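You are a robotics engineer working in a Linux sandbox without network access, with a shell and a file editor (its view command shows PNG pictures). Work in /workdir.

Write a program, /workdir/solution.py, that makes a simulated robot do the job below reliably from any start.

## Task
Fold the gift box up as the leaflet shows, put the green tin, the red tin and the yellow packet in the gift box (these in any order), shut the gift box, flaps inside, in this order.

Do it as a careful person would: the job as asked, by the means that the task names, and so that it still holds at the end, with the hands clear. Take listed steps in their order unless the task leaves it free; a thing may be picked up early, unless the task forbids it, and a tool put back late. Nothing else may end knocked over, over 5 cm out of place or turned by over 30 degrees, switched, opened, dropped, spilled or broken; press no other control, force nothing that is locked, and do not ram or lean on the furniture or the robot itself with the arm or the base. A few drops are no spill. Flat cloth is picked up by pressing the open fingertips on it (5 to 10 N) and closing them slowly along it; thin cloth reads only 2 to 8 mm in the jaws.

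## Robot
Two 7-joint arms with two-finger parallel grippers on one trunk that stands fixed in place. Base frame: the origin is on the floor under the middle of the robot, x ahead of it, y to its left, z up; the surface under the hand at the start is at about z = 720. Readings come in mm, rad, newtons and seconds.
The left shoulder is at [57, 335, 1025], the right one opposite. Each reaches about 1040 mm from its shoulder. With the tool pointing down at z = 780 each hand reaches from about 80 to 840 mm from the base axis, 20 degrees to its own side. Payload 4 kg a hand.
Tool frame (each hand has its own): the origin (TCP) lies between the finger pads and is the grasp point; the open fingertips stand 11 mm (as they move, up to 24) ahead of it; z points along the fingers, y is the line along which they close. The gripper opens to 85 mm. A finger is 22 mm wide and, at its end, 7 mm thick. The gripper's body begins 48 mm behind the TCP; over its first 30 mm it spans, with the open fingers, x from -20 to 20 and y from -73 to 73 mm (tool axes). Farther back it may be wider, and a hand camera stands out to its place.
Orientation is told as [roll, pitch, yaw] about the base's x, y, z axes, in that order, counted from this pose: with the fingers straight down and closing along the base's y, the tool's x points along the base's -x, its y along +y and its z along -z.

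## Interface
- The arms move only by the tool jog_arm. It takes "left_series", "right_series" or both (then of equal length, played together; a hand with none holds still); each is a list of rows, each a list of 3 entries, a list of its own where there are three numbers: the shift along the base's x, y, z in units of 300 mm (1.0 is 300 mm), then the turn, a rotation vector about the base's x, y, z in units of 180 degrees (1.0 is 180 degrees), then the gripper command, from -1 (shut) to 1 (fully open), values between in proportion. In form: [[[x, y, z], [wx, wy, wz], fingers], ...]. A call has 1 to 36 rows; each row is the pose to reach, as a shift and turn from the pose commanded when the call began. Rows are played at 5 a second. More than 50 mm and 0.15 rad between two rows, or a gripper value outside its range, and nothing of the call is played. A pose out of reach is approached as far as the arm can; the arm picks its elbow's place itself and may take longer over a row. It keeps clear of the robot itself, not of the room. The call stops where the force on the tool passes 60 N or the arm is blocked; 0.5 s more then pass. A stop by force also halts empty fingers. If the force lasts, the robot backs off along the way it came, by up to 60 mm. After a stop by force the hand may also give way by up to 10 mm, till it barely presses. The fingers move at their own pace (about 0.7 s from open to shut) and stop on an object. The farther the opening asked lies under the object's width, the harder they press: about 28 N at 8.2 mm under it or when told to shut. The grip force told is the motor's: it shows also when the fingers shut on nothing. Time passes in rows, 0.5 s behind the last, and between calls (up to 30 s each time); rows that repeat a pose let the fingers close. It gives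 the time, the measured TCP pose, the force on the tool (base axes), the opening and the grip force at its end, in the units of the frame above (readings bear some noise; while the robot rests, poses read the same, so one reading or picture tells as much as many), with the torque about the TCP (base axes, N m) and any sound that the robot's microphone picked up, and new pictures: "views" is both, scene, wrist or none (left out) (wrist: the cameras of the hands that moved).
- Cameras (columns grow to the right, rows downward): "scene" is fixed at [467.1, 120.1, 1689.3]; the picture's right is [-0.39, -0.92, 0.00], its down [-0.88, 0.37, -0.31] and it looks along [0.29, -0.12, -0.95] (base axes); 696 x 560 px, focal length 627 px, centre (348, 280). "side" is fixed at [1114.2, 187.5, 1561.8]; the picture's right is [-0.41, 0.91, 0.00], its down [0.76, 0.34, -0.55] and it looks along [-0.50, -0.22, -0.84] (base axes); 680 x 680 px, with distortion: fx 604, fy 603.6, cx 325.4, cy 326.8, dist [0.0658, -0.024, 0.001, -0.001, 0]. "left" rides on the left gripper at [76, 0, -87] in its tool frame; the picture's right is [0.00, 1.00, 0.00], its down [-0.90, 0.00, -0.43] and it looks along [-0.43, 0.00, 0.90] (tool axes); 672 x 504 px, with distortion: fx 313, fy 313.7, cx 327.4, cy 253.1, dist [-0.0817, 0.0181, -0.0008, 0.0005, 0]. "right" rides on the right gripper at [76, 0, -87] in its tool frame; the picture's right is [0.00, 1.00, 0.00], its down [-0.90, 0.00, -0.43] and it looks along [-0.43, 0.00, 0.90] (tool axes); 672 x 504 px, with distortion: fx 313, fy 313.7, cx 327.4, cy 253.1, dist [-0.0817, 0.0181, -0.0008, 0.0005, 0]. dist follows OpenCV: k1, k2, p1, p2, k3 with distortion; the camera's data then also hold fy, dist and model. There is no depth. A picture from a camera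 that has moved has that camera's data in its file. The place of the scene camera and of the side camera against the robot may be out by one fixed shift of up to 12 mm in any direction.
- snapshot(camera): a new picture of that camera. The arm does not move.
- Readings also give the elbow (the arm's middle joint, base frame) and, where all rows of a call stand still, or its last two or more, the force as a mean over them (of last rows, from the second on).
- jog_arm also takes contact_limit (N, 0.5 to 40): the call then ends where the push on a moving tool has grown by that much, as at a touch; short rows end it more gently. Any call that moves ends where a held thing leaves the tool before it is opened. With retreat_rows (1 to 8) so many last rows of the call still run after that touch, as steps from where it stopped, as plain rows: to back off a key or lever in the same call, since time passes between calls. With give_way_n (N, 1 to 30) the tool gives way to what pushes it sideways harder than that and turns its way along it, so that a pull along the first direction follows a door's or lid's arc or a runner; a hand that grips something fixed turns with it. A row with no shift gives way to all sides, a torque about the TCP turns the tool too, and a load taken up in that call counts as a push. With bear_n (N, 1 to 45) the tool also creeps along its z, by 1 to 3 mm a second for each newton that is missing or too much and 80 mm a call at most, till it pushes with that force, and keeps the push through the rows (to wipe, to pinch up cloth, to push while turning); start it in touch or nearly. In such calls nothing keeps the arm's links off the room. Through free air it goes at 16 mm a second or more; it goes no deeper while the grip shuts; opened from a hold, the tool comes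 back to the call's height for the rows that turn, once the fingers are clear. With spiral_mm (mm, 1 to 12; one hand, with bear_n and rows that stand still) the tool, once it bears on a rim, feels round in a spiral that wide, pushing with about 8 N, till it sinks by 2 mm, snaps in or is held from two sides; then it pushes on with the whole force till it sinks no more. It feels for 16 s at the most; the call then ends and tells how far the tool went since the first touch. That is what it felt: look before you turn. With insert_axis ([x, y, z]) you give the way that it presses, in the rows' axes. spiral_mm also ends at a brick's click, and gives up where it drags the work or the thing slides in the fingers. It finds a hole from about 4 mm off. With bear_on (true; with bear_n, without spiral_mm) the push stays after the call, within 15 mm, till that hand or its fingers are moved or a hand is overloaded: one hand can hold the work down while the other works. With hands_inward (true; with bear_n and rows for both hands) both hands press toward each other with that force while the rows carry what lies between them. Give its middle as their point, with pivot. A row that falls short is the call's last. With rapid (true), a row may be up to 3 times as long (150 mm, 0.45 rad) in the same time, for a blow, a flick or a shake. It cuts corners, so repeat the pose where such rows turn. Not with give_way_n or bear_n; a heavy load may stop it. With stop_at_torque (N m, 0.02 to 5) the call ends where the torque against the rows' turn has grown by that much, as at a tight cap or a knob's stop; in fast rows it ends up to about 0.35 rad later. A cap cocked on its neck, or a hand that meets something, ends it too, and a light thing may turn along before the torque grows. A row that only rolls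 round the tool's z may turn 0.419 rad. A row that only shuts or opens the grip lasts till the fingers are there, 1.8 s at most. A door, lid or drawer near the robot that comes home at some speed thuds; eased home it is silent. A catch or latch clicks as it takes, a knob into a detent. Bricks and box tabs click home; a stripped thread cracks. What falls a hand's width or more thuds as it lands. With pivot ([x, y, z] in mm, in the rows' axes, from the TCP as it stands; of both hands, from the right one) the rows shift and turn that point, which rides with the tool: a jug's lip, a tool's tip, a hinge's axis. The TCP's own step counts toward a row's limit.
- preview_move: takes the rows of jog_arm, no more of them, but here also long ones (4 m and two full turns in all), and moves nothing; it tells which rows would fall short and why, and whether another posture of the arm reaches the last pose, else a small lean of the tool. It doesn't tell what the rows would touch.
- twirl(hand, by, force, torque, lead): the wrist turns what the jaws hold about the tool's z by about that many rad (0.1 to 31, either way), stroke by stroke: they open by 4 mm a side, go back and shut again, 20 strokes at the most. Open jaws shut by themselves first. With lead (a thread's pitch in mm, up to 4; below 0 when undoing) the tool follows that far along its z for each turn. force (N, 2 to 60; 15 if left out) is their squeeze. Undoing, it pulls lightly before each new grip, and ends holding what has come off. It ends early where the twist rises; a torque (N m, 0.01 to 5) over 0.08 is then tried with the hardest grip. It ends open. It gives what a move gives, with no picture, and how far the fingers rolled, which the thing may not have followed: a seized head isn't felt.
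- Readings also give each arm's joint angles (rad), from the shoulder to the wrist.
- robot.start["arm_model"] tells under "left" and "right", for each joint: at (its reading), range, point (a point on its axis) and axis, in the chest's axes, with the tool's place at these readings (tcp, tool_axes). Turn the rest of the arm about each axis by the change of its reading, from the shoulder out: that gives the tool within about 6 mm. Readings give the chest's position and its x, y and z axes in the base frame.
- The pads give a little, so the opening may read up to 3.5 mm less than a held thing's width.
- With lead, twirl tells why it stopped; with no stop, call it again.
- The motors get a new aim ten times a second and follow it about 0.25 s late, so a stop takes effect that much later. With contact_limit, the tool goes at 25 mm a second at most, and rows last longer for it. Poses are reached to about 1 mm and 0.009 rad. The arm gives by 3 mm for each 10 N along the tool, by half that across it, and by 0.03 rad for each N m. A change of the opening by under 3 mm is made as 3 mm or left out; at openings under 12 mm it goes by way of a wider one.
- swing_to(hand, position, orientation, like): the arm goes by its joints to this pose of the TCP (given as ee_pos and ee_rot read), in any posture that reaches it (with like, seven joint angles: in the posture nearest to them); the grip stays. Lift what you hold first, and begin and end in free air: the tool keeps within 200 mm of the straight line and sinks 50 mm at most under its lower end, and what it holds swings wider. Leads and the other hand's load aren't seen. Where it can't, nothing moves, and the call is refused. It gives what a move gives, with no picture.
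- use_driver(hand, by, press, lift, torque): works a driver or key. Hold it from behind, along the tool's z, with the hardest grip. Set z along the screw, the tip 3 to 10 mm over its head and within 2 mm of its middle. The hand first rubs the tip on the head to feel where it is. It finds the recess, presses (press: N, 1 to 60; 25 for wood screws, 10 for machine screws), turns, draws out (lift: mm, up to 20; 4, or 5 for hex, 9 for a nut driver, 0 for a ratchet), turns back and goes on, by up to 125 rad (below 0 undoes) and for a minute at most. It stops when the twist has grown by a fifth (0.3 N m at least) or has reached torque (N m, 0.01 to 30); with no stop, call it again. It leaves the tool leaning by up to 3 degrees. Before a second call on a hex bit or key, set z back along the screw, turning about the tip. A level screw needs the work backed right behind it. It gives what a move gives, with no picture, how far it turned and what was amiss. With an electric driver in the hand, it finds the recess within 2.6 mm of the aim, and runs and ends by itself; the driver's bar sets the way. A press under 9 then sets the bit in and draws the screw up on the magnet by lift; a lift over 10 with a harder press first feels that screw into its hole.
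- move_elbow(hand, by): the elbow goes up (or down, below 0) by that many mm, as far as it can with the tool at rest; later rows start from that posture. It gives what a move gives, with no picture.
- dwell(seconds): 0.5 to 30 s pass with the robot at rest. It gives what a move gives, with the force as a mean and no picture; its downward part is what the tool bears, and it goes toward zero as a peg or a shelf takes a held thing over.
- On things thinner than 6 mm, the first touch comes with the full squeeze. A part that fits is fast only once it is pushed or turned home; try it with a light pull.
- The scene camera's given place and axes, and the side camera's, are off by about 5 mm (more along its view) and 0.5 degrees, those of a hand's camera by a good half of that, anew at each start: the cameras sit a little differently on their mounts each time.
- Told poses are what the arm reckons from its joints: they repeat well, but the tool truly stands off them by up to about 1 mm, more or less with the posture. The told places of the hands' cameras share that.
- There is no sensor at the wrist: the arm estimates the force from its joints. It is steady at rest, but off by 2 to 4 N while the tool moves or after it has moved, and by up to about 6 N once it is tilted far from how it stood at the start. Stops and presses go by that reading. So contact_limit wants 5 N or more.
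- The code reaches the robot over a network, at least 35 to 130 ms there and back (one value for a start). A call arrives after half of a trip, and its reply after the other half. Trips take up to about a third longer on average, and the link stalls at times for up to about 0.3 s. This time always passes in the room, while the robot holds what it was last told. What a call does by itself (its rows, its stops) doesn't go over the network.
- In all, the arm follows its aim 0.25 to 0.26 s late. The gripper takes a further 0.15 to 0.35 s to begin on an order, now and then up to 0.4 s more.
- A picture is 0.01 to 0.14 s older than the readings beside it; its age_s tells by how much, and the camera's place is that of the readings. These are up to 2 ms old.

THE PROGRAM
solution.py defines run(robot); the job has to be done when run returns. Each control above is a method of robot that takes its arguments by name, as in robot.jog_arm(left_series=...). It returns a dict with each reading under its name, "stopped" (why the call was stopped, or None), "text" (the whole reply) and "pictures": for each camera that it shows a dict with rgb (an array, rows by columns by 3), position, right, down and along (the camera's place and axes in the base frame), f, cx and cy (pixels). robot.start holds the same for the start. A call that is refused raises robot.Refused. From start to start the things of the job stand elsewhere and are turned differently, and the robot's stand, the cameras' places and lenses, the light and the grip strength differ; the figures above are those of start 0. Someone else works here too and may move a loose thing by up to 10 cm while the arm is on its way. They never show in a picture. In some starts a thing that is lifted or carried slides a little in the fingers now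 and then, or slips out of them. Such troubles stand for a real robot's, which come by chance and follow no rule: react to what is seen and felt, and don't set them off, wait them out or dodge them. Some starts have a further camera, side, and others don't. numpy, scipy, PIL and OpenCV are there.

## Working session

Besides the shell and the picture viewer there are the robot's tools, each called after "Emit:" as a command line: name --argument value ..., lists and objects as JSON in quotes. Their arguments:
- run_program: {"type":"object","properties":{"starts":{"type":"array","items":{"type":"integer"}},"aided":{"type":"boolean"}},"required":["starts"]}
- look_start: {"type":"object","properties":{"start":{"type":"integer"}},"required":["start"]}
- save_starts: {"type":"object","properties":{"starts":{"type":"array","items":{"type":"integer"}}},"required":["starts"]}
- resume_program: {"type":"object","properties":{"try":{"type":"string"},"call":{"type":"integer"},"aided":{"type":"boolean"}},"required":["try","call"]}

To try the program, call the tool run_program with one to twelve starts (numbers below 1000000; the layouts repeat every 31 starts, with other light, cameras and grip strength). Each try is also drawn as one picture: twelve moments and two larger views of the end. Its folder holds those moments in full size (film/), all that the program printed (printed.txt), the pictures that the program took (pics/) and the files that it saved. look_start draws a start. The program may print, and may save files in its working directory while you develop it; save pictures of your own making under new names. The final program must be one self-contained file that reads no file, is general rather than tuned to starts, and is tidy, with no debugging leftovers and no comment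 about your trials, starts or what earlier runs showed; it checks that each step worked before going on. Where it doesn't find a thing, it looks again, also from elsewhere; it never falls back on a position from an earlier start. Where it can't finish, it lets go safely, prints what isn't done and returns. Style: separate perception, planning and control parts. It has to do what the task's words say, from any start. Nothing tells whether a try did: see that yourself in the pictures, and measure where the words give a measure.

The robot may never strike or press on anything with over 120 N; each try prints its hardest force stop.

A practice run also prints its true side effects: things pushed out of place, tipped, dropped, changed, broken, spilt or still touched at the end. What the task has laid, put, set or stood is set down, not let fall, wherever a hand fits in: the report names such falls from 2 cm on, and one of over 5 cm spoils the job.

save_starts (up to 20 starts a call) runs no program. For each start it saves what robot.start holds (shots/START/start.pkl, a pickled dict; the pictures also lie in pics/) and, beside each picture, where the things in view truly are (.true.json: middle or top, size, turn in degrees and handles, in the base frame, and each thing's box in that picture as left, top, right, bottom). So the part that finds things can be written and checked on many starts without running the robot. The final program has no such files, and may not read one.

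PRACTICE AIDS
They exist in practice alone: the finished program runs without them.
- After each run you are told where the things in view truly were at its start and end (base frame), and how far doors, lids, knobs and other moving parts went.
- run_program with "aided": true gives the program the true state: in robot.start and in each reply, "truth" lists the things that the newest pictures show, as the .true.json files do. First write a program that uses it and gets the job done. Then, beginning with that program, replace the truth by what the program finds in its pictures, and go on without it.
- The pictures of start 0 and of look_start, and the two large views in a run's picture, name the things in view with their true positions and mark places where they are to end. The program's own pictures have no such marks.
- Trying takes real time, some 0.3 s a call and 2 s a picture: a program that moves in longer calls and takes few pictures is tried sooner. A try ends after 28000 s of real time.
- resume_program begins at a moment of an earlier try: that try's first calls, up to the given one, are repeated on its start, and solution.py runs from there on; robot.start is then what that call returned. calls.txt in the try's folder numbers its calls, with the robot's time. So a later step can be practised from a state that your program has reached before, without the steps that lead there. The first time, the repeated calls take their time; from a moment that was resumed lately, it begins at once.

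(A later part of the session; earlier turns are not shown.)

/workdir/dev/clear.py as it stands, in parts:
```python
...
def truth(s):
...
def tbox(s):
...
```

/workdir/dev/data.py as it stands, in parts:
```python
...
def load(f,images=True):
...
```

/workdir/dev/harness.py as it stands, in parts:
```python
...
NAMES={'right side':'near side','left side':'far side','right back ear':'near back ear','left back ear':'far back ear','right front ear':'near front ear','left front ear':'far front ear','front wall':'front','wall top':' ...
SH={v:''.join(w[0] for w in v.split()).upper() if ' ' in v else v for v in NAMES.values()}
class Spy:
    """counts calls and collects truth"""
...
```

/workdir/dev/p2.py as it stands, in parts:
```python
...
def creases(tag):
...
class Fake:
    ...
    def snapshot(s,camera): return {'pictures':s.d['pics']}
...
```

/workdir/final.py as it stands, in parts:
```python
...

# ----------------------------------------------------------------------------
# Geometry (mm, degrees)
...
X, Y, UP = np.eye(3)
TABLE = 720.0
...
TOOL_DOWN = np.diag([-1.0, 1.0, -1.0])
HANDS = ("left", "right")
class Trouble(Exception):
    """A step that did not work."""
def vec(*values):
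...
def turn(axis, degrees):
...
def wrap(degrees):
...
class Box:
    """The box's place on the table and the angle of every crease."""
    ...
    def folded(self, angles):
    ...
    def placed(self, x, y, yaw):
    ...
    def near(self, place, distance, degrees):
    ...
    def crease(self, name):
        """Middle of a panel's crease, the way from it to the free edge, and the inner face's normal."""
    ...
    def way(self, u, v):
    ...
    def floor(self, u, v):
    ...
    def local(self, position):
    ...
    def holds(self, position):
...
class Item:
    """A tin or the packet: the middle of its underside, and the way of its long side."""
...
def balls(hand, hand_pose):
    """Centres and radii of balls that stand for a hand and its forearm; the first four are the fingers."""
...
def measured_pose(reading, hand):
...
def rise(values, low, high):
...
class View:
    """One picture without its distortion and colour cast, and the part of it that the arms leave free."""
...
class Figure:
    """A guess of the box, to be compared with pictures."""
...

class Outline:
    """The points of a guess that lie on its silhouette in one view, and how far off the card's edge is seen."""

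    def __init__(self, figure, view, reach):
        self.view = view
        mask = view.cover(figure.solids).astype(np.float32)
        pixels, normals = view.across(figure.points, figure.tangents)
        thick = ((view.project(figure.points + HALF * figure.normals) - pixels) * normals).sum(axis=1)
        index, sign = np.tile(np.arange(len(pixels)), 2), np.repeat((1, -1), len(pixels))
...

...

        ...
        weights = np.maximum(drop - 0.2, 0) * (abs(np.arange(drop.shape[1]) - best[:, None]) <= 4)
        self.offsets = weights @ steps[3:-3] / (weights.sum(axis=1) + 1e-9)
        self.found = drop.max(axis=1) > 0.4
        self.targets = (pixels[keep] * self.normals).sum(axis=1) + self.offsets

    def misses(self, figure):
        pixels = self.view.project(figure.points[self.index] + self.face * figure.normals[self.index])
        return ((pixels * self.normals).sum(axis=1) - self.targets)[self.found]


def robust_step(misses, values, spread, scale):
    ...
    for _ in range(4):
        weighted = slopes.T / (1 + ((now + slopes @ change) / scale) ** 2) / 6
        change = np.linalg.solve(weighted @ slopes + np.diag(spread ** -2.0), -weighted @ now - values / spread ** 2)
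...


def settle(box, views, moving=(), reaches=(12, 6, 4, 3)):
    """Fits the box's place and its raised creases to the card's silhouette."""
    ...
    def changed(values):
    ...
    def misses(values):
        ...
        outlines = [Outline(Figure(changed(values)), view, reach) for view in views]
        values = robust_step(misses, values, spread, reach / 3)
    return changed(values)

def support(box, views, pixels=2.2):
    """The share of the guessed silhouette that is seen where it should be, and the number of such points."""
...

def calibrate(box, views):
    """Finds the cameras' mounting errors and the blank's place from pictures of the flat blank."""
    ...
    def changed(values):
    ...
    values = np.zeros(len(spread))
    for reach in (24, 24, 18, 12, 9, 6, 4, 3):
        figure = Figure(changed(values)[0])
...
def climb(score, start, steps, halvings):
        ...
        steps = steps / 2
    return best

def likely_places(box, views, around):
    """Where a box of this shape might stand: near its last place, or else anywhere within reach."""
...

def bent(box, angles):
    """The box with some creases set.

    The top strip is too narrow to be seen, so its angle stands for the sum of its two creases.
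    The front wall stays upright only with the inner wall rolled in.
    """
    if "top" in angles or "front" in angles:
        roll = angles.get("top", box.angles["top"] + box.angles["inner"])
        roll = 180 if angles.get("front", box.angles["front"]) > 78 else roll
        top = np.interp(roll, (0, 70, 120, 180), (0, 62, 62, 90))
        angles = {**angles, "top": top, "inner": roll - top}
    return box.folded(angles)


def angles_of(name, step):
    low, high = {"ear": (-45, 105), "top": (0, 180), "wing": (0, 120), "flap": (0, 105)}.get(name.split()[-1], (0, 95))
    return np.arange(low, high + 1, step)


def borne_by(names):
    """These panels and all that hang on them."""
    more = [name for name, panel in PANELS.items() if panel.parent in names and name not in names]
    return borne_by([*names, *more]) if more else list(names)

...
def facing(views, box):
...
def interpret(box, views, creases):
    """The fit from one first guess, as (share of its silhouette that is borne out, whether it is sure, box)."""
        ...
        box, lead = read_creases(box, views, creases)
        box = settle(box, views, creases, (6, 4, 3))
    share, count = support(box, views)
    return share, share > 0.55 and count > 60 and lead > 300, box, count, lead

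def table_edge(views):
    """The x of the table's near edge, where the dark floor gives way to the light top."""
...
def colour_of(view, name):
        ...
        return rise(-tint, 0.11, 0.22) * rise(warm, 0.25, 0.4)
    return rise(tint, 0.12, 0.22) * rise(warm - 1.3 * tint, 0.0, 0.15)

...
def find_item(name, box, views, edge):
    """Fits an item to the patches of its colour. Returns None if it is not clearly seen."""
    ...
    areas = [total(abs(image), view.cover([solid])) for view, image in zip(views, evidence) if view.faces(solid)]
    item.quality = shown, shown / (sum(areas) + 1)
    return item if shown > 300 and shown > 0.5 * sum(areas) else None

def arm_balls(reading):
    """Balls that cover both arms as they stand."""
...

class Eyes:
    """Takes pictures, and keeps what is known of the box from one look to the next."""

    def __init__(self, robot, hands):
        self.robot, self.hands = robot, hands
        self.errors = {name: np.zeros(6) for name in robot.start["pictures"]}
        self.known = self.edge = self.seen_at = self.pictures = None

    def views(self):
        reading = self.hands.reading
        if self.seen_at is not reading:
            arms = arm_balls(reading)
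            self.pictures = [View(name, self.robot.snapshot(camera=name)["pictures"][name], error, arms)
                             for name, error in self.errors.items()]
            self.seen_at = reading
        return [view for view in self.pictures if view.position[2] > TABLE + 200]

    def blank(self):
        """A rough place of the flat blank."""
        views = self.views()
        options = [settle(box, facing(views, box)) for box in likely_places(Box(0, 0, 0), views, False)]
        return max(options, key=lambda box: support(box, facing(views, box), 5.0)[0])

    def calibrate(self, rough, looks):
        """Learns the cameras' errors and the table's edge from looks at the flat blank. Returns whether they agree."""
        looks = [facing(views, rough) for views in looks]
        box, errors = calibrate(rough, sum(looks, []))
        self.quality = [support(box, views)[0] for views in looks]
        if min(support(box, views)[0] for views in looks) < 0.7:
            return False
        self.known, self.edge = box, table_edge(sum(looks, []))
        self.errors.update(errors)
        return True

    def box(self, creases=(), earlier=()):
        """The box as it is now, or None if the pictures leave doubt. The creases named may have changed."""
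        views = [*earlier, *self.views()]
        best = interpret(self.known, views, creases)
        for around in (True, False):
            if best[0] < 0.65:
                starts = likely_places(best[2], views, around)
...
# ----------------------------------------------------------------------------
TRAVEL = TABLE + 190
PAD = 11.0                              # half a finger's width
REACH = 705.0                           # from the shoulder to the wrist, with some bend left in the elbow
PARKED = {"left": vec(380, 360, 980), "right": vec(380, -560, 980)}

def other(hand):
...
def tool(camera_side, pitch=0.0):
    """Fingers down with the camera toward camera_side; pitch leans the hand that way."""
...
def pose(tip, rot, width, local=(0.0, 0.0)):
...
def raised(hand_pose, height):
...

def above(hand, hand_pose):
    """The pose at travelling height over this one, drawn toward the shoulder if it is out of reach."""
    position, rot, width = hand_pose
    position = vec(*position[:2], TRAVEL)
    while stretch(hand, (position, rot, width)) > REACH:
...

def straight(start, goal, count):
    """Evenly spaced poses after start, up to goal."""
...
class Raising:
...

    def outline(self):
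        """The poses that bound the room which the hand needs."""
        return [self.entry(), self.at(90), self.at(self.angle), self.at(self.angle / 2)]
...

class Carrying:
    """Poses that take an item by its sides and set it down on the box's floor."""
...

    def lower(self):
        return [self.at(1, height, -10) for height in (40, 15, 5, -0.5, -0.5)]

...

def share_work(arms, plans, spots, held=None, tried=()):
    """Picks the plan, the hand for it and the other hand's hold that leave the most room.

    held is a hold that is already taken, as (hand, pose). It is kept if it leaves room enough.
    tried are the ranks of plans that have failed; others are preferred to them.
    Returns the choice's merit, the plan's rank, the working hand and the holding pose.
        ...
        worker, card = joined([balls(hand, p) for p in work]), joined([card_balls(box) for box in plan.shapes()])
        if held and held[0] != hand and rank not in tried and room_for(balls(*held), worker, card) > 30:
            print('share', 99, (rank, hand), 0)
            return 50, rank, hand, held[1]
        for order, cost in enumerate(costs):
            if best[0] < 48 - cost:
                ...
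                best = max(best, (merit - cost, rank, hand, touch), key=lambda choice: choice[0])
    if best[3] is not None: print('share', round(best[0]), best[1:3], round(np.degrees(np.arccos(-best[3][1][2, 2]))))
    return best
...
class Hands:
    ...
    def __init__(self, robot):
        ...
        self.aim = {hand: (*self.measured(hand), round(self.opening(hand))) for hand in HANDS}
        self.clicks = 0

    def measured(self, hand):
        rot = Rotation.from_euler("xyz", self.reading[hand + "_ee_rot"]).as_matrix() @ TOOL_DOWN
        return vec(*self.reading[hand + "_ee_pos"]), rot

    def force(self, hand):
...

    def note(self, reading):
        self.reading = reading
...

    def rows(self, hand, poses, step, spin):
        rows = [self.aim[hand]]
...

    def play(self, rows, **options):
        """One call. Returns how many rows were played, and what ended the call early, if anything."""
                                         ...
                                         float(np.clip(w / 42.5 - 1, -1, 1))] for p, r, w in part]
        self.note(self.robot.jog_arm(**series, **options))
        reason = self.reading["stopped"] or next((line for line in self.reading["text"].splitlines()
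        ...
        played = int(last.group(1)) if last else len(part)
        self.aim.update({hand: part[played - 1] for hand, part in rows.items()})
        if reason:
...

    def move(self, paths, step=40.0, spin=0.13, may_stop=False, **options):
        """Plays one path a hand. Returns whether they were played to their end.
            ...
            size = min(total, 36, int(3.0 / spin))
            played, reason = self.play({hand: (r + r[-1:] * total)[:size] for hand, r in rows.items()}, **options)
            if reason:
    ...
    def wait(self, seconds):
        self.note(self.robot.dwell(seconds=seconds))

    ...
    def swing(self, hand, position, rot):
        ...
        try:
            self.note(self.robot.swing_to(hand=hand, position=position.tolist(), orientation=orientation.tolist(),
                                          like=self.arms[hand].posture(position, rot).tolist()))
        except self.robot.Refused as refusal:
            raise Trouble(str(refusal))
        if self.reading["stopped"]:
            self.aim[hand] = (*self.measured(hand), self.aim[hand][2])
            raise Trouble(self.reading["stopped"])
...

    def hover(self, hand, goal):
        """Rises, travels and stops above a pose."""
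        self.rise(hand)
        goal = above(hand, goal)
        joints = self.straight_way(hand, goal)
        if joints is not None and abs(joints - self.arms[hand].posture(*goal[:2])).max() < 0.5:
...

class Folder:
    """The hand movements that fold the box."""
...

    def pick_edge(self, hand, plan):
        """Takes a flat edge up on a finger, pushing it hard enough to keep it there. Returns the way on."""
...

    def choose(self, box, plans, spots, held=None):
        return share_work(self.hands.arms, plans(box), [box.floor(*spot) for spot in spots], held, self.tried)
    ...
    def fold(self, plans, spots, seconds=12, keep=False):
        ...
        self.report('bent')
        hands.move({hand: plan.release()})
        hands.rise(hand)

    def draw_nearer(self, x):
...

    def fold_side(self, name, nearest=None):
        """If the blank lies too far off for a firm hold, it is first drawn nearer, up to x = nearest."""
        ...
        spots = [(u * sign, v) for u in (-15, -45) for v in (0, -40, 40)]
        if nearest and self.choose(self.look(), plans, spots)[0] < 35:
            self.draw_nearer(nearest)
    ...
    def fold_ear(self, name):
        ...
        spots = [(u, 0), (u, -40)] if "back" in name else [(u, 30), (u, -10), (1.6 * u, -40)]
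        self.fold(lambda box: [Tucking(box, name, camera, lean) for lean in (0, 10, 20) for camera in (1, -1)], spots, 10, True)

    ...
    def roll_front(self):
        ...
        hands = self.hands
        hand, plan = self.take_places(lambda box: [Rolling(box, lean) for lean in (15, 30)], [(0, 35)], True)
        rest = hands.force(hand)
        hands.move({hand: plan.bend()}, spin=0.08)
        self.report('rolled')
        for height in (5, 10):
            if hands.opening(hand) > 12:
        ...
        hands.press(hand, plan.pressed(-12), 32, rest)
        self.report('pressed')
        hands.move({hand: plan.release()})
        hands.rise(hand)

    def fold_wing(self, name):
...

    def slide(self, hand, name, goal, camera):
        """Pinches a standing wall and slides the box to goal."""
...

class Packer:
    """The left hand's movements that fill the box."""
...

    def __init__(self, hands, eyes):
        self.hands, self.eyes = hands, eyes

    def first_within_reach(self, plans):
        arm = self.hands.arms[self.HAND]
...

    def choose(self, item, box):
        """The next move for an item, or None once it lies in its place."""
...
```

```bash
cd /workdir; cat > dev/ed.py <<'E'
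class Ed:
    def __init__(s,path='/workdir/final.py'): s.path=path; s.t=open(path).read()
    def rep(s,a,b,n=1):
        assert s.t.count(a)>=1,('missing',a)
        assert n is None or s.t.count(a)==n,(a,s.t.count(a))
        s.t=s.t.replace(a,b)
    def span(s,a,b,new):
        assert s.t.count(a)==1,(a,s.t.count(a))
        i=s.t.index(a); j=s.t.index(b,i+1) if b else len(s.t); s.t=s.t[:i]+new+s.t[j:]
    def save(s): compile(s.t,s.path,'exec'); open(s.path,'w').write(s.t)
E
python - <<'E'
import sys; sys.path.insert(0,'dev')
from ed import Ed
e=Ed()
# ---------------- perception
e.rep('''class Outline:
    """The points of a guess that lie on its silhouette in one view, and how far off the card's edge is seen."""

    def __init__(self, figure, view, reach):
        self.view = view
''','''class Outline:
    """The points of a guess that lie on its silhouette in one view, and how many mm off the card's edge is seen."""

    def __init__(self, figure, view, reach):
        self.view = view
        self.scale = (figure.points.mean(axis=0) - view.position) @ view.axes[2] / view.focal[0]
        reach = max(round(reach / self.scale), 3)
''')
e.rep('''        self.offsets = weights @ steps[3:-3] / (weights.sum(axis=1) + 1e-9)
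        self.found = drop.max(axis=1) > 0.4
        self.targets = (pixels[keep] * self.normals).sum(axis=1) + self.offsets
''','''        self.found = drop.max(axis=1) > 0.4
        self.targets = (pixels[keep] * self.normals).sum(axis=1) + weights @ steps[3:-3] / (weights.sum(axis=1) + 1e-9)
''')
e.rep("return ((pixels * self.normals).sum(axis=1) - self.targets)[self.found]","return self.scale * ((pixels * self.normals).sum(axis=1) - self.targets)[self.found]")
e.rep("(now + slopes @ change) / scale) ** 2) / 6","(now + slopes @ change) / scale) ** 2) / 10")
e.rep("reaches=(12, 6, 4, 3)):","reaches=(18, 10, 6, 6)):")
e.rep("reach / 3)","reach / 2.5)",2)
e.rep("for reach in (24, 24, 18, 12, 9, 6, 4, 3):","for reach in (30, 24, 16, 10, 8, 8):")
e.span("def support(","def calibrate(",'''def support(box, views, tolerance=3.5):
    """The share of the guessed silhouette that is seen where it should be, and the number of points in sight."""
    figure = Figure(box)
    outlines = [Outline(figure, view, 2 * tolerance) for view in views]
    count = sum(len(outline.found) for outline in outlines)
    return sum((abs(outline.misses(figure)) < tolerance).sum() for outline in outlines) / (count + 10), count


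''')
e.span("def bent(","def borne_by(",'''def bent(box, angles):
    """The box with some creases set.

    The top strip is too narrow to be seen, so its angle stands for the sum of its two creases.
    The front wall springs back unless the inner wall is rolled in and holds it upright.
    """
    if "top" in angles or "front" in angles:
        roll = angles.get("top", box.angles["top"] + box.angles["inner"])
        roll = 180 if angles.get("front", box.angles["front"]) > 75 else roll
        top = np.interp(roll, (0, 70, 120, 180), (0, 62, 62, 90))
        angles = {**angles, "top": top, "inner": roll - top}
    return box.folded(angles)


def angles_of(name, step):
    """The angles in which a crease may come to rest."""
    if name == "front":
        return np.r_[0:61:step, 90]
    low, high = {"ear": (-45, 105), "top": (0, 180), "wing": (0, 120), "flap": (0, 105)}.get(name.split()[-1], (0, 95))
    return np.arange(low, high + 1, step)


''')
e.rep("box = settle(box, views, creases, (6, 4, 3))","box = settle(box, views, creases, (10, 6, 6))")
e.rep("return share, share > 0.55 and count > 60 and lead > 300, box, count, lead","return share, share > 0.6 and count > 100 and lead > 300, box")
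e.rep("return rise(tint, 0.12, 0.22) * rise(warm - 1.3 * tint, 0.0, 0.15)","return rise(tint, 0.1, 0.17) * rise(warm - 0.9 * tint, 0.0, 0.12)")
e.rep("    item.quality = shown, shown / (sum(areas) + 1)\n","")
e.span("class Eyes:","# ------",'''class Eyes:
    """Takes pictures, and keeps what is known of the box from one look to the next."""

    def __init__(self, robot, hands):
        self.robot, self.hands = robot, hands
        self.errors = {name: np.zeros(6) for name in robot.start["pictures"]}
        self.known = self.edge = self.seen_at = self.pictures = None

    def views(self):
        """The views from where the hands now stand."""
        reading = self.hands.reading
        if self.seen_at is not reading:
            arms = arm_balls(reading)
            cameras = [name for name in self.errors if name not in HANDS or reading[name + "_ee_pos"][2] > TABLE + 150]
            self.pictures = [View(name, self.robot.snapshot(camera=name)["pictures"][name], self.errors[name], arms)
                             for name in cameras]
            self.seen_at = reading
        return self.pictures

    def blank(self):
        """A rough place of the flat blank."""
        views = self.views()
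        options = [settle(box, facing(views, box)) for box in likely_places(Box(0, 0, 0), views, False)]
        return max(options, key=lambda box: support(box, facing(views, box), 8.0)[0])

    def calibrate(self, rough, looks):
        """Learns the cameras' errors and the table's edge from looks at the flat blank. Returns whether they agree."""
        looks = [facing(views, rough) for views in looks]
        box, errors = calibrate(rough, sum(looks, []))
        if min(support(box, views)[0] for views in looks) < 0.75:
            return False
        self.known, self.edge = box, table_edge(sum(looks, []))
        self.errors.update(errors)
        return True

    def read_box(self, views, creases):
        """Brings the known box up to date, and returns whether that is sure. The creases named may have changed."""
        best = interpret(self.known, views, creases)
        for around in (True, False):
            if best[0] < 0.75:
                starts = likely_places(best[2], views, around)
                best = max([best] + [interpret(start, views, creases) for start in starts], key=lambda fit: fit[0])
        if best[0] > 0.55:
            self.known = best[2]
        return best[1]

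    def unmoved(self):
        """Whether the box still stands where it was, as far as the arms let it be seen."""
        views = facing(self.views(), self.known)
        box = settle(self.known, views)
        share, count = support(box, views)
        return count < 60 or share > 0.5 and box.near(self.known, 9, 4)

    def item(self, name, views=None):
        return find_item(name, self.known, views or self.views(), self.edge)


''')
# ---------------- planning
e.rep("TRAVEL = TABLE + 190\n","TRAVEL = TABLE + 190\nOVERVIEW = TABLE + 260\n")
e.rep('''PARKED = {"left": vec(380, 360, 980), "right": vec(380, -560, 980)}''','''PARKED = {"left": vec(380, 360, OVERVIEW), "right": vec(380, -560, OVERVIEW)}''')
e.rep('''def above(hand, hand_pose):
    """The pose at travelling height over this one,''','''def above(hand, hand_pose, height=TRAVEL):
    """The pose at a height over this one,''')
e.rep("position = vec(*position[:2], TRAVEL)","position = vec(*position[:2], height)")
e.rep('''def straight(start''','''def viewpoint(hand, spot, camera_side):
    return above(hand, (spot, tool(camera_side), 85.0), OVERVIEW)


def viewpoints(box, side):
    """Poses from which the hands' cameras see the box from two opposite corners."""
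    box = box.placed(box.x, box.y, 180 + np.clip(wrap(box.yaw - 180), -40, 40))
    return {"left": viewpoint("left", box.floor(0, -130), box.way(side, 0)),
            "right": viewpoint("right", box.floor(0, 200), box.way(-side, 0))}


def straight(start''')
e.rep("def share_work(arms, plans, spots, held=None, tried=()):","def share_work(arms, plans, spots, tried):")
e.rep("    held is a hold that is already taken, as (hand, pose). It is kept if it leaves room enough.\n","")
e.span("        if held and held[0] != hand","        for order, cost in","")
e.span("    if best[3] is not None: print","    return best","")
# ---------------- control
e.rep("        self.clicks = 0\n","")
e.rep('''        rot = Rotation.from_euler("xyz", self.reading[hand + "_ee_rot"]).as_matrix() @ TOOL_DOWN
        return vec(*self.reading[hand + "_ee_pos"]), rot
''','''        return measured_pose(self.reading, hand)
''')
e.span("    def note(self","    def rows(",'''    def call(self, control, **arguments):
        try:
            self.reading = control(**arguments)
        except self.robot.Refused as refusal:
            raise Trouble(str(refusal)) from refusal

''')
e.rep("self.note(self.robot.jog_arm(**series, **options))","self.call(self.robot.jog_arm, **series)")
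e.rep("def play(self, rows, **options):","def play(self, rows):")
e.rep("may_stop=False, **options):","may_stop=False):")
e.rep("rows.items()}, **options)","rows.items()})")
e.rep("self.note(self.robot.dwell(seconds=seconds))","self.call(self.robot.dwell, seconds=seconds)")
e.span('''        try:
            self.note(self.robot.swing_to''','''        if self.reading["stopped"]:
            self.aim[hand]''','''        self.call(self.robot.swing_to, hand=hand, position=position.tolist(), orientation=orientation.tolist(),
                  like=self.arms[hand].posture(position, rot).tolist())
''')
e.rep('''    def hover(self, hand, goal):
        """Rises, travels and stops above a pose."""
        self.rise(hand)
        goal = above(hand, goal)
''','''    def hover(self, hand, goal, height=TRAVEL):
        """Rises, travels and stops above a pose."""
        self.rise(hand)
        goal = above(hand, goal, height)
''')
e.span("class Folder:","    def pick_edge(",'''class Lookout:
    """Takes the hands' cameras to where they see what is wanted."""

    def __init__(self, hands, eyes):
        self.hands, self.eyes = hands, eyes
        self.sightings = []

    @property
    def box(self):
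        return self.eyes.known

    def look_from(self, poses):
        hands = self.hands
        for hand in sorted(poses, key=lambda hand: hands.aim[hand][0][2]):
            if clearance(balls(hand, poses[hand]), balls(other(hand), hands.aim[other(hand)])) < 50:
                hands.park(other(hand))
            hands.hover(hand, poses[hand], OVERVIEW)
        hands.move({hand: [goal] for hand, goal in poses.items()})
        return self.eyes.views()

    def survey(self):
        """Finds the flat blank and the items, and calibrates the cameras."""
        for _ in range(4):
            rough, first = self.eyes.blank(), self.eyes.views()
            looks = [first] + [self.look_from(viewpoints(rough, side)) for side in (-1, 1)]
            if self.eyes.calibrate(rough, looks):
                return [self.item(name, sum(looks, [])) for name in Item.SIZES]
            for hand in HANDS:
                self.hands.park(hand)
        raise Trouble("the blank is not to be seen")

    def inspect(self, creases=(), expected=None):
        """Looks the box over with both hands free, from further corners if that leaves doubt."""
        if expected:
            self.eyes.known = self.box.placed(expected.x, expected.y, expected.yaw)
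        earlier = []
        for side in (1, -1, 1, -1, 1):
            aimed = self.box
            views = self.look_from(viewpoints(aimed, side))
            sure, centred = self.eyes.read_box(earlier + views, creases), self.box.near(aimed, 40, 15)
            if sure and centred:
                return self.box
            earlier = views if centred and not earlier else []
        raise Trouble("the box is not clearly seen")

    def confirm(self):
        """Looks again before a hand comes down."""
        if not self.eyes.unmoved():
            raise Trouble("the box has been moved")

    def item(self, name, views=None):
        """Finds an item. If it is not in view, the hands look where it was last, then all over the table."""
        spots = [item.position for item in self.sightings if item.name == name][-1:]
        spots += [vec(self.eyes.edge + x, y, TABLE) for y in (250, 0, -300) for x in (100, 280)]
        item = self.eyes.item(name, views)
        while not item and spots:
            spot = spots.pop(0)
            hand = HANDS[int(spot[1] < -150)]
            self.hands.park(other(hand))
            item = self.eyes.item(name, self.look_from({hand: viewpoint(hand, spot, -X)}))
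        if not item:
            raise Trouble(f"the {name} is not to be seen")
        self.sightings.append(item)
        return item


class Folder:
    """The hand movements that fold the box. Each begins and ends with both hands free."""

    def __init__(self, hands, lookout):
        self.hands, self.lookout = hands, lookout
        self.holder = None
        self.tried = []

    def hold(self, hand, touch, newtons=34):
        """Presses the card straight down with shut fingers."""
        self.hands.hover(hand, touch)
        self.lookout.confirm()
        self.holder = hand
        self.hands.move({hand: [raised(touch, 70), raised(touch, 8)]})
        self.hands.press(hand, raised(touch, -0.45 * newtons), newtons, self.hands.force(hand))

    def let_go(self):
        """The working hand goes out of the way, then the holding one lifts off."""
        hands, hand = self.hands, self.holder
        hands.park(other(hand))
        now = (*hands.measured(hand), hands.aim[hand][2])
        hands.move({hand: [raised(now, 2), raised(now, 12), raised(now, 70)]})
        self.holder = None
        hands.rise(hand)

    def back_off(self):
        """Takes both hands away after a mishap, the working one first."""
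        holder, self.holder = self.holder, None
        for hand in 2 * sorted(HANDS, key=lambda hand: hand == holder):
            try:
                self.hands.withdraw(hand, 0 if hand == holder else 20)
            except Trouble:
                pass

    def come_down(self, hand, entry):
        self.hands.hover(hand, entry)
        self.lookout.confirm()
        self.hands.move({hand: [raised(entry, 70)] * 3 + [entry]})

''')
e.span("    def choose(self, box, plans, spots, held=None):","    def fold_side(",'''    def choose(self, plans, spots):
        box = self.lookout.box
        return share_work(self.hands.arms, plans(box), [box.floor(*spot) for spot in spots], self.tried)

    def take_places(self, plans, spots):
        """One hand holds the box at one of the spots, the other goes to begin one of the plans. Returns the latter two."""
        _, rank, hand, touch = self.choose(plans, spots)
        if touch is None:
            raise Trouble("there is no way to hold the box while folding it")
        plan = plans(self.lookout.box)[rank]
        self.hands.park(hand)
        self.hold(other(hand), touch)
        self.tried.append(rank)
        self.come_down(hand, plan.entry())
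        return hand, plan

    def fold(self, plans, spots, seconds=12):
        """Bends a crease, keeps it bent for some seconds so that it sets, and lets it spring back."""
        hands = self.hands
        hand, plan = self.take_places(plans, spots)
        hands.move({hand: self.pick_edge(hand, plan) if isinstance(plan, Raising) else plan.bend()}, spin=0.08)
        hands.wait(seconds)
        hands.move({hand: plan.release()})
        self.let_go()

    def draw_nearer(self, x):
        """Pushes the flat blank toward the robot till its base is at x."""
        hands, hand, box = self.hands, "right", self.lookout.box
        distance = (x - box.x) / box.way(1, 0)[0]
        for lean, camera in product((10, 20, 30), (1, -1)):
            plan = Drawing(box, camera, lean)
            if distance > 15 and within_reach(hand, hands.arms[hand], plan.push(distance)):
                hands.park(other(hand))
                self.come_down(hand, plan.entry())
                hands.move({hand: plan.push(distance)}, step=10)
                self.lookout.inspect(expected=Box(*box.floor(distance, 0)[:2], box.yaw))
                return

''')
e.rep("self.choose(self.look(), plans, spots)[0] < 35","self.choose(plans, spots)[0] < 35")
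e.rep("spots, 10, True)","spots, 10)")
e.rep("[(0, 35)], True)","[(0, 35)])")
e.rep('''        self.report('pressed')
        hands.move({hand: plan.release()})
        hands.rise(hand)
''','''        hands.move({hand: plan.release()})
        self.let_go()
''')
e.rep("        self.report('rolled')\n","")
e.span("    def slide(self, hand, name, goal, camera):","class Packer:",'''    def slide(self, hand, wall, goal, camera_side):
        hands, plan = self.hands, Sliding(self.lookout.box, wall, goal, camera_side)
        hands.park(other(hand))
        self.come_down(hand, plan.entry())
        hands.move({hand: plan.grasp()})
        hands.move({hand: plan.carry()}, step=20)
        hands.move({hand: plan.release()})
        self.lookout.expect(goal)

    def shut(self):
        hands, plan = self.hands, Shutting(self.lookout.box)
        hands.park("right")
        self.hold("left", plan.on_wall(), 20)
        hands.hover("right", plan.entry())
        hands.move({"right": plan.bring_over()}, spin=0.08)
        hands.move({"left": plan.to_flap(hands.measured("left"))})
        self.holder = None
        for stage in plan.tuck():
            hands.move(stage)
        hands.move({"left": plan.off_flap()})
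        hands.move(plan.press_home(), step=20)
        hands.wait(10)
        hands.move({"right": plan.right_off()})
        hands.move({"left": plan.left_off()}, step=10)


''')
e.rep('''    def inspect(self, creases=(), expected=None):
        """Looks the box over with both hands free, from further corners if that leaves doubt."""
        if expected:
            self.eyes.known = self.box.placed(expected.x, expected.y, expected.yaw)
''','''    def expect(self, place):
        """The box is next looked for at this place."""
        self.eyes.known = self.box.placed(place.x, place.y, place.yaw)

    def inspect(self, creases=()):
        """Looks the box over with both hands free, from further corners if that leaves doubt."""
''')
e.rep('''                self.lookout.inspect(expected=Box(*box.floor(distance, 0)[:2], box.yaw))
''','''                self.lookout.expect(Box(*box.floor(distance, 0)[:2], box.yaw))
                self.lookout.inspect()
''')
e.rep('''class Carrying:''','''class Sliding:
    """Poses that pinch a standing wall and slide the box to a goal. It first goes away from the items' board."""

    def __init__(self, box, wall, goal, camera_side):
        self.wall, self.camera_side = wall, camera_side
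        self.stages = [box.placed(box.x + k * (goal.x - box.x), box.y + (k if goal.y > box.y else min(1, 2 * k)) * (goal.y - box.y),
                                  box.yaw + k * wrap(goal.yaw - box.yaw)) for k in np.linspace(0, 1, 11)]

    def pinch(self, box, width):
        origin, up, normal = box.crease(self.wall)
        side = np.cross(normal, up) * np.sign(np.cross(normal, up) @ self.camera_side)
        return pose(origin + 26 * up, np.column_stack([side, np.cross(-up, side), -up]), width)

    def entry(self):
        return self.pinch(self.stages[0], 50)

    def grasp(self):
        return [self.pinch(self.stages[0], width) for width in (35, 20, 8, 0, 0, 0, 0)]

    def carry(self):
        return [self.pinch(stage, 0) for stage in self.stages]

    def release(self):
        poses = [self.pinch(self.stages[-1], width) for width in (0, 20, 30, 30, 30)]
        return poses + [raised(poses[-1], 60)]


class Carrying:''')
e.span('''    def lower(self):
        return [self.at(1, height''','''    def outline(self):
        return [self.entry(), *self.carry()''','''    def lower(self, part):
        return [self.at(part, height, -10) for height in (self.LIFT, 40, 15, 5, -0.5, -0.5)]

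    def release(self, part):
        return [self.at(part, 0, 9)] * 4 + [self.at(part, 25, 9), self.at(part, self.LIFT, 9)]

''')
e.rep('''    def __init__(self, hands, eyes):
        self.hands, self.eyes = hands, eyes

    def first_within_reach''','''    def __init__(self, hands, lookout):
        self.hands, self.lookout = hands, lookout

    def first_within_reach''')
e.span("    def choose(self, item, box):",None,'''    def in_place(self, name):
        spot = self.lookout.box.local(self.lookout.item(name).position)
        return np.linalg.norm(spot[:2] - self.SLOTS[name]) < 8

    def choose(self, item):
        box = self.lookout.box
        plan = self.nudging(item, box) if box.holds(item.position) else self.carrying(item, box) or self.drawing(item, box)
        if not plan:
            raise Trouble(f"the {item.name} is out of reach")
        return plan

    def set_down(self, plan, part):
        if self.hands.move({self.HAND: plan.lower(part)}, step=12, may_stop=True):
            self.hands.move({self.HAND: plan.release(part)})
        else:
            self.hands.withdraw(self.HAND, 9)

    def carry(self, plan):
        """If the box turns out to have been moved, the item is put back."""
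        hands, hand = self.hands, self.HAND
        hands.move({hand: plan.grasp()})
        if abs(hands.opening(hand) - plan.item.width) > 6:
            raise Trouble(f"the {plan.item.name} is not in the fingers")
        try:
            if not hands.move({hand: plan.carry()}, step=25, may_stop=True):
                raise Trouble(f"the {plan.item.name} was not carried to the box")
            self.lookout.confirm()
        except Trouble:
            if hands.opening(hand) > plan.item.width - 6:
                self.set_down(plan, 0)
            raise
        self.set_down(plan, 1)

    def nudge(self, plan):
        self.hands.move({self.HAND: plan.push()}, step=8)
        self.hands.move({self.HAND: plan.release()})

    def advance(self, name):
        """One move that takes an item toward its place."""
        hands, hand = self.hands, self.HAND
        rough = self.choose(self.lookout.item(name))
        hands.park(other(hand))
        hands.hover(hand, rough.entry())
        plan = self.choose(self.lookout.eyes.item(name) or rough.item)
        if type(plan) is not type(rough) or np.linalg.norm(plan.entry()[0] - rough.entry()[0]) > 25:
            raise Trouble(f"the {name} has been moved")
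        hands.move({hand: [raised(plan.entry(), 65)] * 2})
        hands.move({hand: [plan.entry()]}, step=12)
        (self.carry if isinstance(plan, Carrying) else self.nudge)(plan)


class Job:
    """The steps of the job in their order, each with its check."""

    def __init__(self, robot):
        self.hands = Hands(robot)
        self.lookout = Lookout(self.hands, Eyes(robot, self.hands))
        self.folder, self.packer = Folder(self.hands, self.lookout), Packer(self.hands, self.lookout)
        self.place = self.slide = None

    def stages(self):
        return [("fold the side walls", self.fold_sides), ("fold the front wall", self.fold_front),
                ("fold the lid", self.fold_lid), ("put the items in", self.fill), ("shut the box", self.shut)]

    def achieve(self, what, action, done, creases=()):
        """Repeats an action till it is seen to have worked. A box that has strayed is first slid back."""
        self.folder.tried = []
        for attempt in range(6 if creases else 9):
            try:
                if self.place and not self.lookout.box.near(self.place, *((8, 3) if attempt and creases else (25, 6))):
                    self.slide(self.place)
                    self.lookout.inspect()
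                action()
            except Trouble as trouble:
                print(f"While trying to {what}: {trouble}")
                self.folder.back_off()
            if done(self.lookout.inspect(creases)):
                return
        raise Trouble(f"could not {what}")

    def bend(self, name, least, action, *also):
        self.achieve(f"fold the {name}", lambda: action(name), lambda box: box.angles[name] > least, (name, *also))

    def move_box(self, place, hand, wall, camera_side):
        self.place, self.slide = None, lambda goal: self.folder.slide(hand, wall, goal, camera_side)
        self.achieve("slide the box", lambda: self.slide(place), lambda box: box.near(place, 15, 5))
        self.place = place

    def fold_sides(self):
        items = self.lookout.survey()
        place = work_places(self.lookout.eyes.edge, items)[0]
        self.bend("near side", 80, lambda name: self.folder.fold_side(name, place.x), "near back ear", "near front ear")
        self.move_box(place, "right", "near side", Y)
        self.bend("far side", 80, self.folder.fold_side, "far back ear", "far front ear")
        for name in ("near back ear", "far back ear", "far front ear", "near front ear"):
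            self.bend(name, 72, self.folder.fold_ear)

    def fold_front(self):
        for what, action, done in (
                ("raise the inner wall", self.folder.curl_front, lambda box: box.angles["top"] + box.angles["inner"] > 40),
                ("raise the front wall", self.folder.lift_front, lambda box: box.angles["front"] > 16),
                ("lock the front wall", self.folder.roll_front, lambda box: box.angles["front"] > 80)):
            self.achieve(what, action, done, ("front", "top"))

    def fold_lid(self):
        for name in Item.SIZES:
            self.lookout.item(name)
        self.move_box(work_places(self.lookout.eyes.edge, self.lookout.sightings)[1], "left", "front", -X)
        for name in ("near wing", "far wing"):
            self.bend(name, 85, self.folder.fold_wing)
        self.achieve("fold the flap", self.folder.fold_flap, lambda box: box.angles["flap"] > 42, ("flap",))
        self.achieve("raise the lid", self.folder.erect_back, lambda box: box.angles["back"] > 22, ("back",))

    def fill(self):
        for name in Item.SIZES:
            self.achieve(f"put the {name} in", lambda: self.packer.advance(name), lambda box: self.packer.in_place(name))

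    def shut(self):
        self.achieve("shut the lid", self.folder.shut, lambda box: box.angles["back"] + box.angles["lid"] > 170, ("back", "lid"))


def run(robot):
    job = Job(robot)
    stages = job.stages()
    try:
        while stages:
            stages[0][1]()
            stages.pop(0)
    except Trouble as trouble:
        print(f"Stopped: {trouble}. Not done: {', '.join(name for name, _ in stages)}.")
    finally:
        job.folder.back_off()
''')
e.save()
E
grep -n "report\|print(" final.py; python -c "import final"
```

```text
1868:                print(f"While trying to {what}: {trouble}")
1923:        print(f"Stopped: {trouble}. Not done: {', '.join(name for name, _ in stages)}.")
```

```bash
cd /workdir; df -h . | tail -1; du -sh runs; ls runs/054_start2/pics | head -20 | tr '\n' ' '; ls runs/054_start2/pics | tail -5 | tr '\n' ' '; head -12 runs/054_start2/calls.txt; tail -2 runs/054_start2/calls.txt; grep -c snapshot runs/054_start2/calls.txt; ls runs/054_start2/look* | head -4; cat dev/clear.py | head -30
```

```text
/dev/vda        252G  4.7G   77G   6% /
3.1G	runs
000_left.json 000_left.png 000_right.json 000_right.png 000_scene.json 000_scene.png 000_side.json 000_side.png 001_scene.json 001_scene.png 002_side.json 002_side.png 003_left.json 003_left.png 004_right.json 004_right.png 008_scene.json 008_scene.png 009_side.json 009_side.png 585_side.png 586_left.json 586_left.png 587_right.json 587_right.png 1 0.1 s snapshot
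2 0.2 s snapshot
3 0.3 s snapshot
4 0.4 s snapshot
5 17.1 s swing_to
6 19.5 s jog_arm
7 19.6 s snapshot
8 19.7 s snapshot
9 19.8 s snapshot
10 19.9 s snapshot
11 25.1 s jog_arm
12 26.1 s jog_arm
561 964.5 s snapshot
562 964.6 s snapshot
270
runs/054_start2/look0004.pkl
runs/054_start2/look0010.pkl
runs/054_start2/look0018.pkl
runs/054_start2/look0022.pkl
import sys; sys.path.insert(0,'/workdir')
import numpy as np, pickle, json, glob, functools
from core import *
from scipy.spatial import cKDTree
def boxpts(x,y,z,s=4.):
    g=[np.linspace(a,b,max(2,int(abs(b-a)/s)+2)) for a,b in(x,y,z)]
    P=np.stack(np.meshgrid(*g,indexing='ij'),-1); m=np.zeros(P.shape[:3],bool)
    m[[0,-1]]=m[:,[0,-1]]=m[:,:,[0,-1]]=True
    return P[m]
@functools.lru_cache(None)
def grip_pts(w):
    a=tip_ahead(w); h=w/2; parts={}
    f=[boxpts((-11,11),(h,h+7),(a-38,a),2.5),boxpts((-11,11),(h+7,h+13),(a-45,a-7),3)]
    l=[]
    for t in np.linspace(0,1,5): 
        y=h+13+15*t; z=a-30-15*t; l.append(boxpts((-13,13),(h+3,y),(z-3,z)))
    ymax=62+11*w/85
    for t in np.linspace(0,1,7):
        y=h+28+(ymax-h-28)*t; z=a-45+(-66-(a-45))*t; l.append(boxpts((-19,19),(y-25,y),(z-4,z),5))
    m=lambda P:np.vstack([P,P*[1,-1,1]])
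    parts['finger']=m(np.vstack(f)); parts['link']=m(np.vstack(l))
    parts['body']=np.vstack([boxpts((-20,20),(-40,40),(-78,-48),6),boxpts((-20,20),(-ymax,ymax),(-90,-66),6),boxpts((-55,40),(-42,42),(-150,-82),6)])
    parts['cam']=np.vstack([boxpts((60,97),(-45,45),(-118,-82),6),boxpts((40,70),(-20,20),(-150,-110),6)])
    return parts
def hand_pts(P):
    p,R,w=P
    return {k:v@R.T+p for k,v in grip_pts(round(w)).items()}
def seg(a,b,n=14): return a+np.linspace(0,1,n)[:,None]*(b-a)
def arm_spheres(arm,q):
    t,R,pts,ax=arm.forward(q)
```

```bash
cd /workdir; cat > core.py <<'E'
from final import *
E
cat > dev/watch.py <<'E'
"""Runs final.py unchanged while logging its estimates (and the truth, when aided)."""
import sys,pickle,time,traceback; sys.path.insert(0,'/workdir'); sys.path.insert(0,'/workdir/dev')
import numpy as np, final, harness
from final import *
from harness import Spy,NAMES,SH
def logp(*a):
    with open('log.txt','a') as o: o.write('# '+' '.join(map(str,a))+'\n')
harness.print=logp
def tb(t):
    b=t.get('gift box')
    return b and Box(b['centre'][0],b['centre'][1],b['yaw'],{v:t['gift box '+k]['now'] for k,v in NAMES.items() if 'gift box '+k in t})
def pk(b): return b and (b.x,b.y,b.yaw,dict(b.angles))
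def ang(b,n): return b.angles[n]+(b.angles['inner'] if n=='top' else 0)
def install(robot,side=None):
    spy=Spy(robot); S=dict(shots=0,looks=[],events=[],what='survey')
    if side is None: side=int(abs(robot.start['left_ee_pos'][0])*10)%3==0
    if not side and 'side' in spy.start['pictures']:
        spy.start=dict(spy.start,pictures={k:v for k,v in spy.start['pictures'].items() if k!='side'})
    def save(): pickle.dump(S,open('record.pkl','wb'))
    class Cam:
        start=spy.start
        def snapshot(s,camera):
            r=spy.snapshot(camera=camera); S['shots']+=1
            S['looks'][-1]['pics'][camera]=dict({k:v for k,v in r['pictures'][camera].items() if k!='rgb'},ordinal=S['shots']); return r
    O={k:getattr(Eyes,k) for k in ('views','blank','calibrate','read_box','unmoved','item')}
    def views(s):
        if s.seen_at is s.hands.reading: return s.pictures
        s.robot=Cam(); spy.fresh=set(); L=dict(pics={},reading={k:v for k,v in s.hands.reading.items() if k not in('pictures','truth')}); S['looks'].append(L)
        V=O['views'](s); L.update(truth=dict(spy.truth),fresh=set(spy.fresh),call=spy.n)
        for v in V: v.look=len(S['looks'])-1
        return V
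    def ev(s,kind,V,before,**k): S['events'].append(dict(kind=kind,what=S['what'],looks=sorted({v.look for v in V}),before=pk(before),after=pk(s.known),errors=dict(s.errors),edge=s.edge,**k)); save()
    def err(b):
        T=tb(spy.truth)
        return f'{b.x:.0f},{b.y:.0f},{b.yaw%360:.0f}'+(f' err {b.x-T.x:.1f},{b.y-T.y:.1f},{wrap(b.yaw-T.yaw):.1f}' if T else '')
    def calibrate(s,rough,looks):
        ok=O['calibrate'](s,rough,looks); ev(s,'calibrate',sum(looks,[]),rough,ok=ok); logp('CAL',ok,list(s.errors),err(s.known or rough),'edge',s.edge)
        if not ok: print('calibration failed')
        return ok
    def read_box(s,V,creases):
        b=s.known; ok=O['read_box'](s,V,creases); ev(s,'read',V,b,creases=creases,ok=ok); T=tb(spy.truth)
        logp(f"READ e{len(S['events'])-1} [{spy.n}]",S['what'],ok,err(s.known),' '.join(f"{SH[n]}={ang(s.known,n):.0f}"+(f"/{ang(T,n):.0f}" if T else '') for n in creases))
        return ok
    def unmoved(s):
        ok=O['unmoved'](s); ev(s,'glance',s.views(),s.known,ok=ok); logp(f"GLANCE e{len(S['events'])-1}",ok,err(s.known)); return ok
    def item(s,name,views=None):
        it=O['item'](s,name,views); ev(s,'item',views or s.views(),s.known,name=name,ok=bool(it)); t=spy.truth.get(name)
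        logp(f"ITEM e{len(S['events'])-1}",name,it and np.round(it.position),it and np.round(s.known.local(it.position)[:2]),*(['err',np.round(it.position-vec(*t['centre'][:2],t['foot_top_z'][0]),1)] if it and t else [])); return it
    for k in O:
        if k!='blank': setattr(Eyes,k,locals()[k])
    A=Job.achieve
    def achieve(s,what,action,done,creases=()):
        S['what']=what; n=[0]
        def act(): n[0]+=1; logp('TRY',what,n[0],f'[{spy.n}]'); action()
        A(s,what,act,done,creases)
        if n[0]>(2 if 'tin' in what else 1): print(f'{what} x{n[0]} [{spy.n}]')
    Job.achieve=achieve
    def pr(*a): print(f'[{spy.n}]',*[str(x)[:150] for x in a]); logp(*a)
    final.print=pr
    return spy
def run(robot):
    spy=install(robot)
    try: final.run(spy)
    except Exception: print(traceback.format_exc()[-700:])
    print('cams',len(spy.start['pictures']))
E
cat > solution.py <<'E'
import sys; sys.path.insert(0,'/workdir/dev')
from watch import run
E
export OMP_NUM_THREADS=1 OPENBLAS_NUM_THREADS=1; cat > dev/p7.py <<'E'
import sys; sys.path.insert(0,'/workdir/dev'); sys.path.insert(0,'/workdir')
import pickle,time,cv2; cv2.setNumThreads(1)
from final import *
import clear
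for s in range(int(sys.argv[1]),31,2):
    st=pickle.load(open(f'shots/{s}/start.pkl','rb'))
    class R:
        start=dict(st,pictures={k:v for k,v in st['pictures'].items() if k!='side'}); reading=st
        def snapshot(self,camera): return st
    r=R(); t0=time.time(); b=Eyes(r,r).blank(); T=clear.tbox(s); H=Hands(r)
    V=[viewpoints(b,k) for k in (-1,1)]
    print(s,f'{b.x-T.x:.0f},{b.y-T.y:.0f},{wrap(b.yaw-T.yaw):.1f} {time.time()-t0:.1f}s',[round(clearance(balls('left',v['left']),balls('right',v['right']))) for v in V],[within_reach(h,H.arms[h],[v[h]]) for v in V for h in HANDS].count(False),end=' | ')
E
python dev/p7.py 0 > /tmp/a.txt & python dev/p7.py 1; wait; cat /tmp/a.txt
```

```text
1 2,-1,-0.1 1.3s [207, 207] 1 | 3 -3,-3,0.4 1.2s [179, 179] 0 | 5 0,-3,0.3 1.3s [181, 181] 1 | 7 -0,2,0.4 1.3s [212, 212] 0 | 9 -1,3,-0.3 1.3s [179, 179] 1 | 11 -2,-3,0.4 1.3s [177, 177] 1 | 13 5,2,-0.0 1.3s [196, 196] 0 | 15 -3,0,0.5 1.3s [179, 179] 0 | 17 1,-3,-1.0 1.3s [177, 177] 1 | 19 0,-3,0.5 1.3s [183, 183] 1 | 21 -1,-0,0.1 1.3s [179, 179] 1 | 23 -0,6,0.2 1.3s [179, 179] 1 | 25 1,4,0.9 1.2s [205, 205] 0 | 27 -1,1,-0.9 1.3s [179, 179] 0 | 29 0,2,-0.2 1.3s [187, 187] 0 | 0 2,-3,-0.6 1.2s [179, 179] 1 | 2 -0,-1,0.2 1.2s [191, 191] 1 | 4 -3,2,-0.4 1.3s [179, 179] 0 | 6 -4,-2,0.1 1.4s [179, 179] 0 | 8 -3,-2,-0.3 1.3s [179, 179] 1 | 10 3,-4,-1.2 1.3s [224, 241] 1 | 12 1,-1,0.4 1.3s [211, 211] 0 | 14 -1,-1,-0.3 1.3s [179, 179] 0 | 16 -1,3,0.1 1.3s [215, 215] 0 | 18 0,-10,-1.0 1.3s [179, 179] 0 | 20 -1,-1,-0.1 1.2s [179, 179] 0 | 22 4,3,0.5 1.3s [266, 267] 0 | 24 -0,-4,-1.0 1.2s [203, 203] 0 | 26 2,4,0.2 1.3s [179, 179] 0 | 28 3,-7,-1.5 1.3s [265, 265] 1 | 30 -3,1,0.5 1.3s [179, 179] 0 | 
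```

```bash
cd /workdir; export OMP_NUM_THREADS=1 OPENBLAS_NUM_THREADS=1; cat > dev/p8.py <<'E'
import sys; sys.path.insert(0,'/workdir/dev'); sys.path.insert(0,'/workdir')
import pickle,json
from final import *
import clear
np.set_printoptions(precision=2,suppress=True)
E=json.load(open('dev/edges.json')); k=0; worst=[]
for s in range(31):
    st=pickle.load(open(f'shots/{s}/start.pkl','rb')); arms={h:Arm(st,h) for h in HANDS}; T=clear.tbox(s); t=clear.truth(s)
    A,B=work_places(E[str(s)],[Item(n,vec(*t[n]['centre']),0) for n in Item.SIZES])
    for nm,b in (('S',T),('A',A),('B',B)):
        for side in (1,-1):
            for h,p in viewpoints(b,side).items():
                q=arms[h].posture(*p[:2]); _,miss=arms[h].solve(*p[:2],q,0); sn=arms[h].strain(q)
                if miss>1 or abs(sn).max()>.96:
                    k+=1
                    if k<8: print(s,nm,side,h,p[0].round(),round(miss,1),sn)
                worst.append((nm,side,h,miss>1,abs(sn).max()>.96))
from collections import Counter
print(Counter(w for w in worst if w[3] or w[4])); print([n for n in t if 'gift' not in n],t.get('leaflet'))
E
python dev/p8.py
```

```text
0 S -1 right [ 698. -235.  980.] 2.8 [-0.03  0.47 -0.31 -0.52  0.26  0.83  0.99]
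1 S -1 right [ 656. -422.  980.] 0.0 [-0.12  0.37 -0.17 -0.29  0.12  0.73 -0.97]
2 S -1 right [ 662. -392.  980.] 0.0 [-0.1   0.37 -0.16 -0.3   0.11  0.73 -0.97]
4 A -1 right [ 482. -427.  980.] 0.0 [-0.28  0.24 -0.32  0.27  0.15  0.61  0.96]
5 S 1 left [649.  70. 980.] 1.7 [ 0.1   0.42 -0.13 -0.51  0.1   0.78 -0.99]
6 A -1 right [ 482. -420.  980.] 0.0 [-0.27  0.24 -0.31  0.27  0.15  0.6   0.96]
8 S -1 right [ 504. -444.  980.] 0.0 [-0.28  0.27 -0.32  0.2   0.17  0.63  0.97]
Counter({('A', -1, 'right', np.False_, np.True_): 11, ('S', -1, 'right', np.False_, np.True_): 7, ('S', 1, 'left', np.False_, np.True_): 2, ('S', -1, 'right', np.True_, np.True_): 1, ('S', 1, 'left', np.True_, np.True_): 1})
['green tin', 'red tin', 'yellow packet'] None
```

```bash
cd /workdir; python - <<'E'
import sys; sys.path.insert(0,'dev')
from ed import Ed
e=Ed()
e.span("def viewpoint(hand","def straight(start","")
e.rep('''def share_work(''','''def easy_turn(hand, arm, hand_pose):
    """The pose, turned a little if the wrist's roll would be at its limit."""
    position, rot, width = hand_pose
    options = [(position, turn(UP, angle) @ rot, width) for angle in (0, 20, -20)]
    return next((option for option in options if within_reach(hand, arm, [option])), hand_pose)


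def viewpoint(hand, spot, camera_side):
    return above(hand, (spot, tool(camera_side), 85.0), OVERVIEW)


def viewpoints(box, side):
    """Poses from which the hands' cameras see the box from two opposite corners."""
    box = box.placed(box.x, box.y, 180 + np.clip(wrap(box.yaw - 180), -40, 40))
    return {"left": viewpoint("left", box.floor(0, -130), box.way(side, 0)),
            "right": viewpoint("right", box.floor(0, 200), box.way(-side, 0))}


def share_work(''')
e.rep('''        hands = self.hands
        for hand in sorted(poses''','''        hands = self.hands
        poses = {hand: easy_turn(hand, hands.arms[hand], goal) for hand, goal in poses.items()}
        for hand in sorted(poses''')
e.rep('''        if self.straight_way(hand, goal) is None:
            self.swing(hand, *goal[:2])''','''        if self.straight_way(hand, goal) is None:
            self.swing(hand, *easy_turn(hand, self.arms[hand], goal)[:2])''')
e.save()
E
```

```text
(no output)
```

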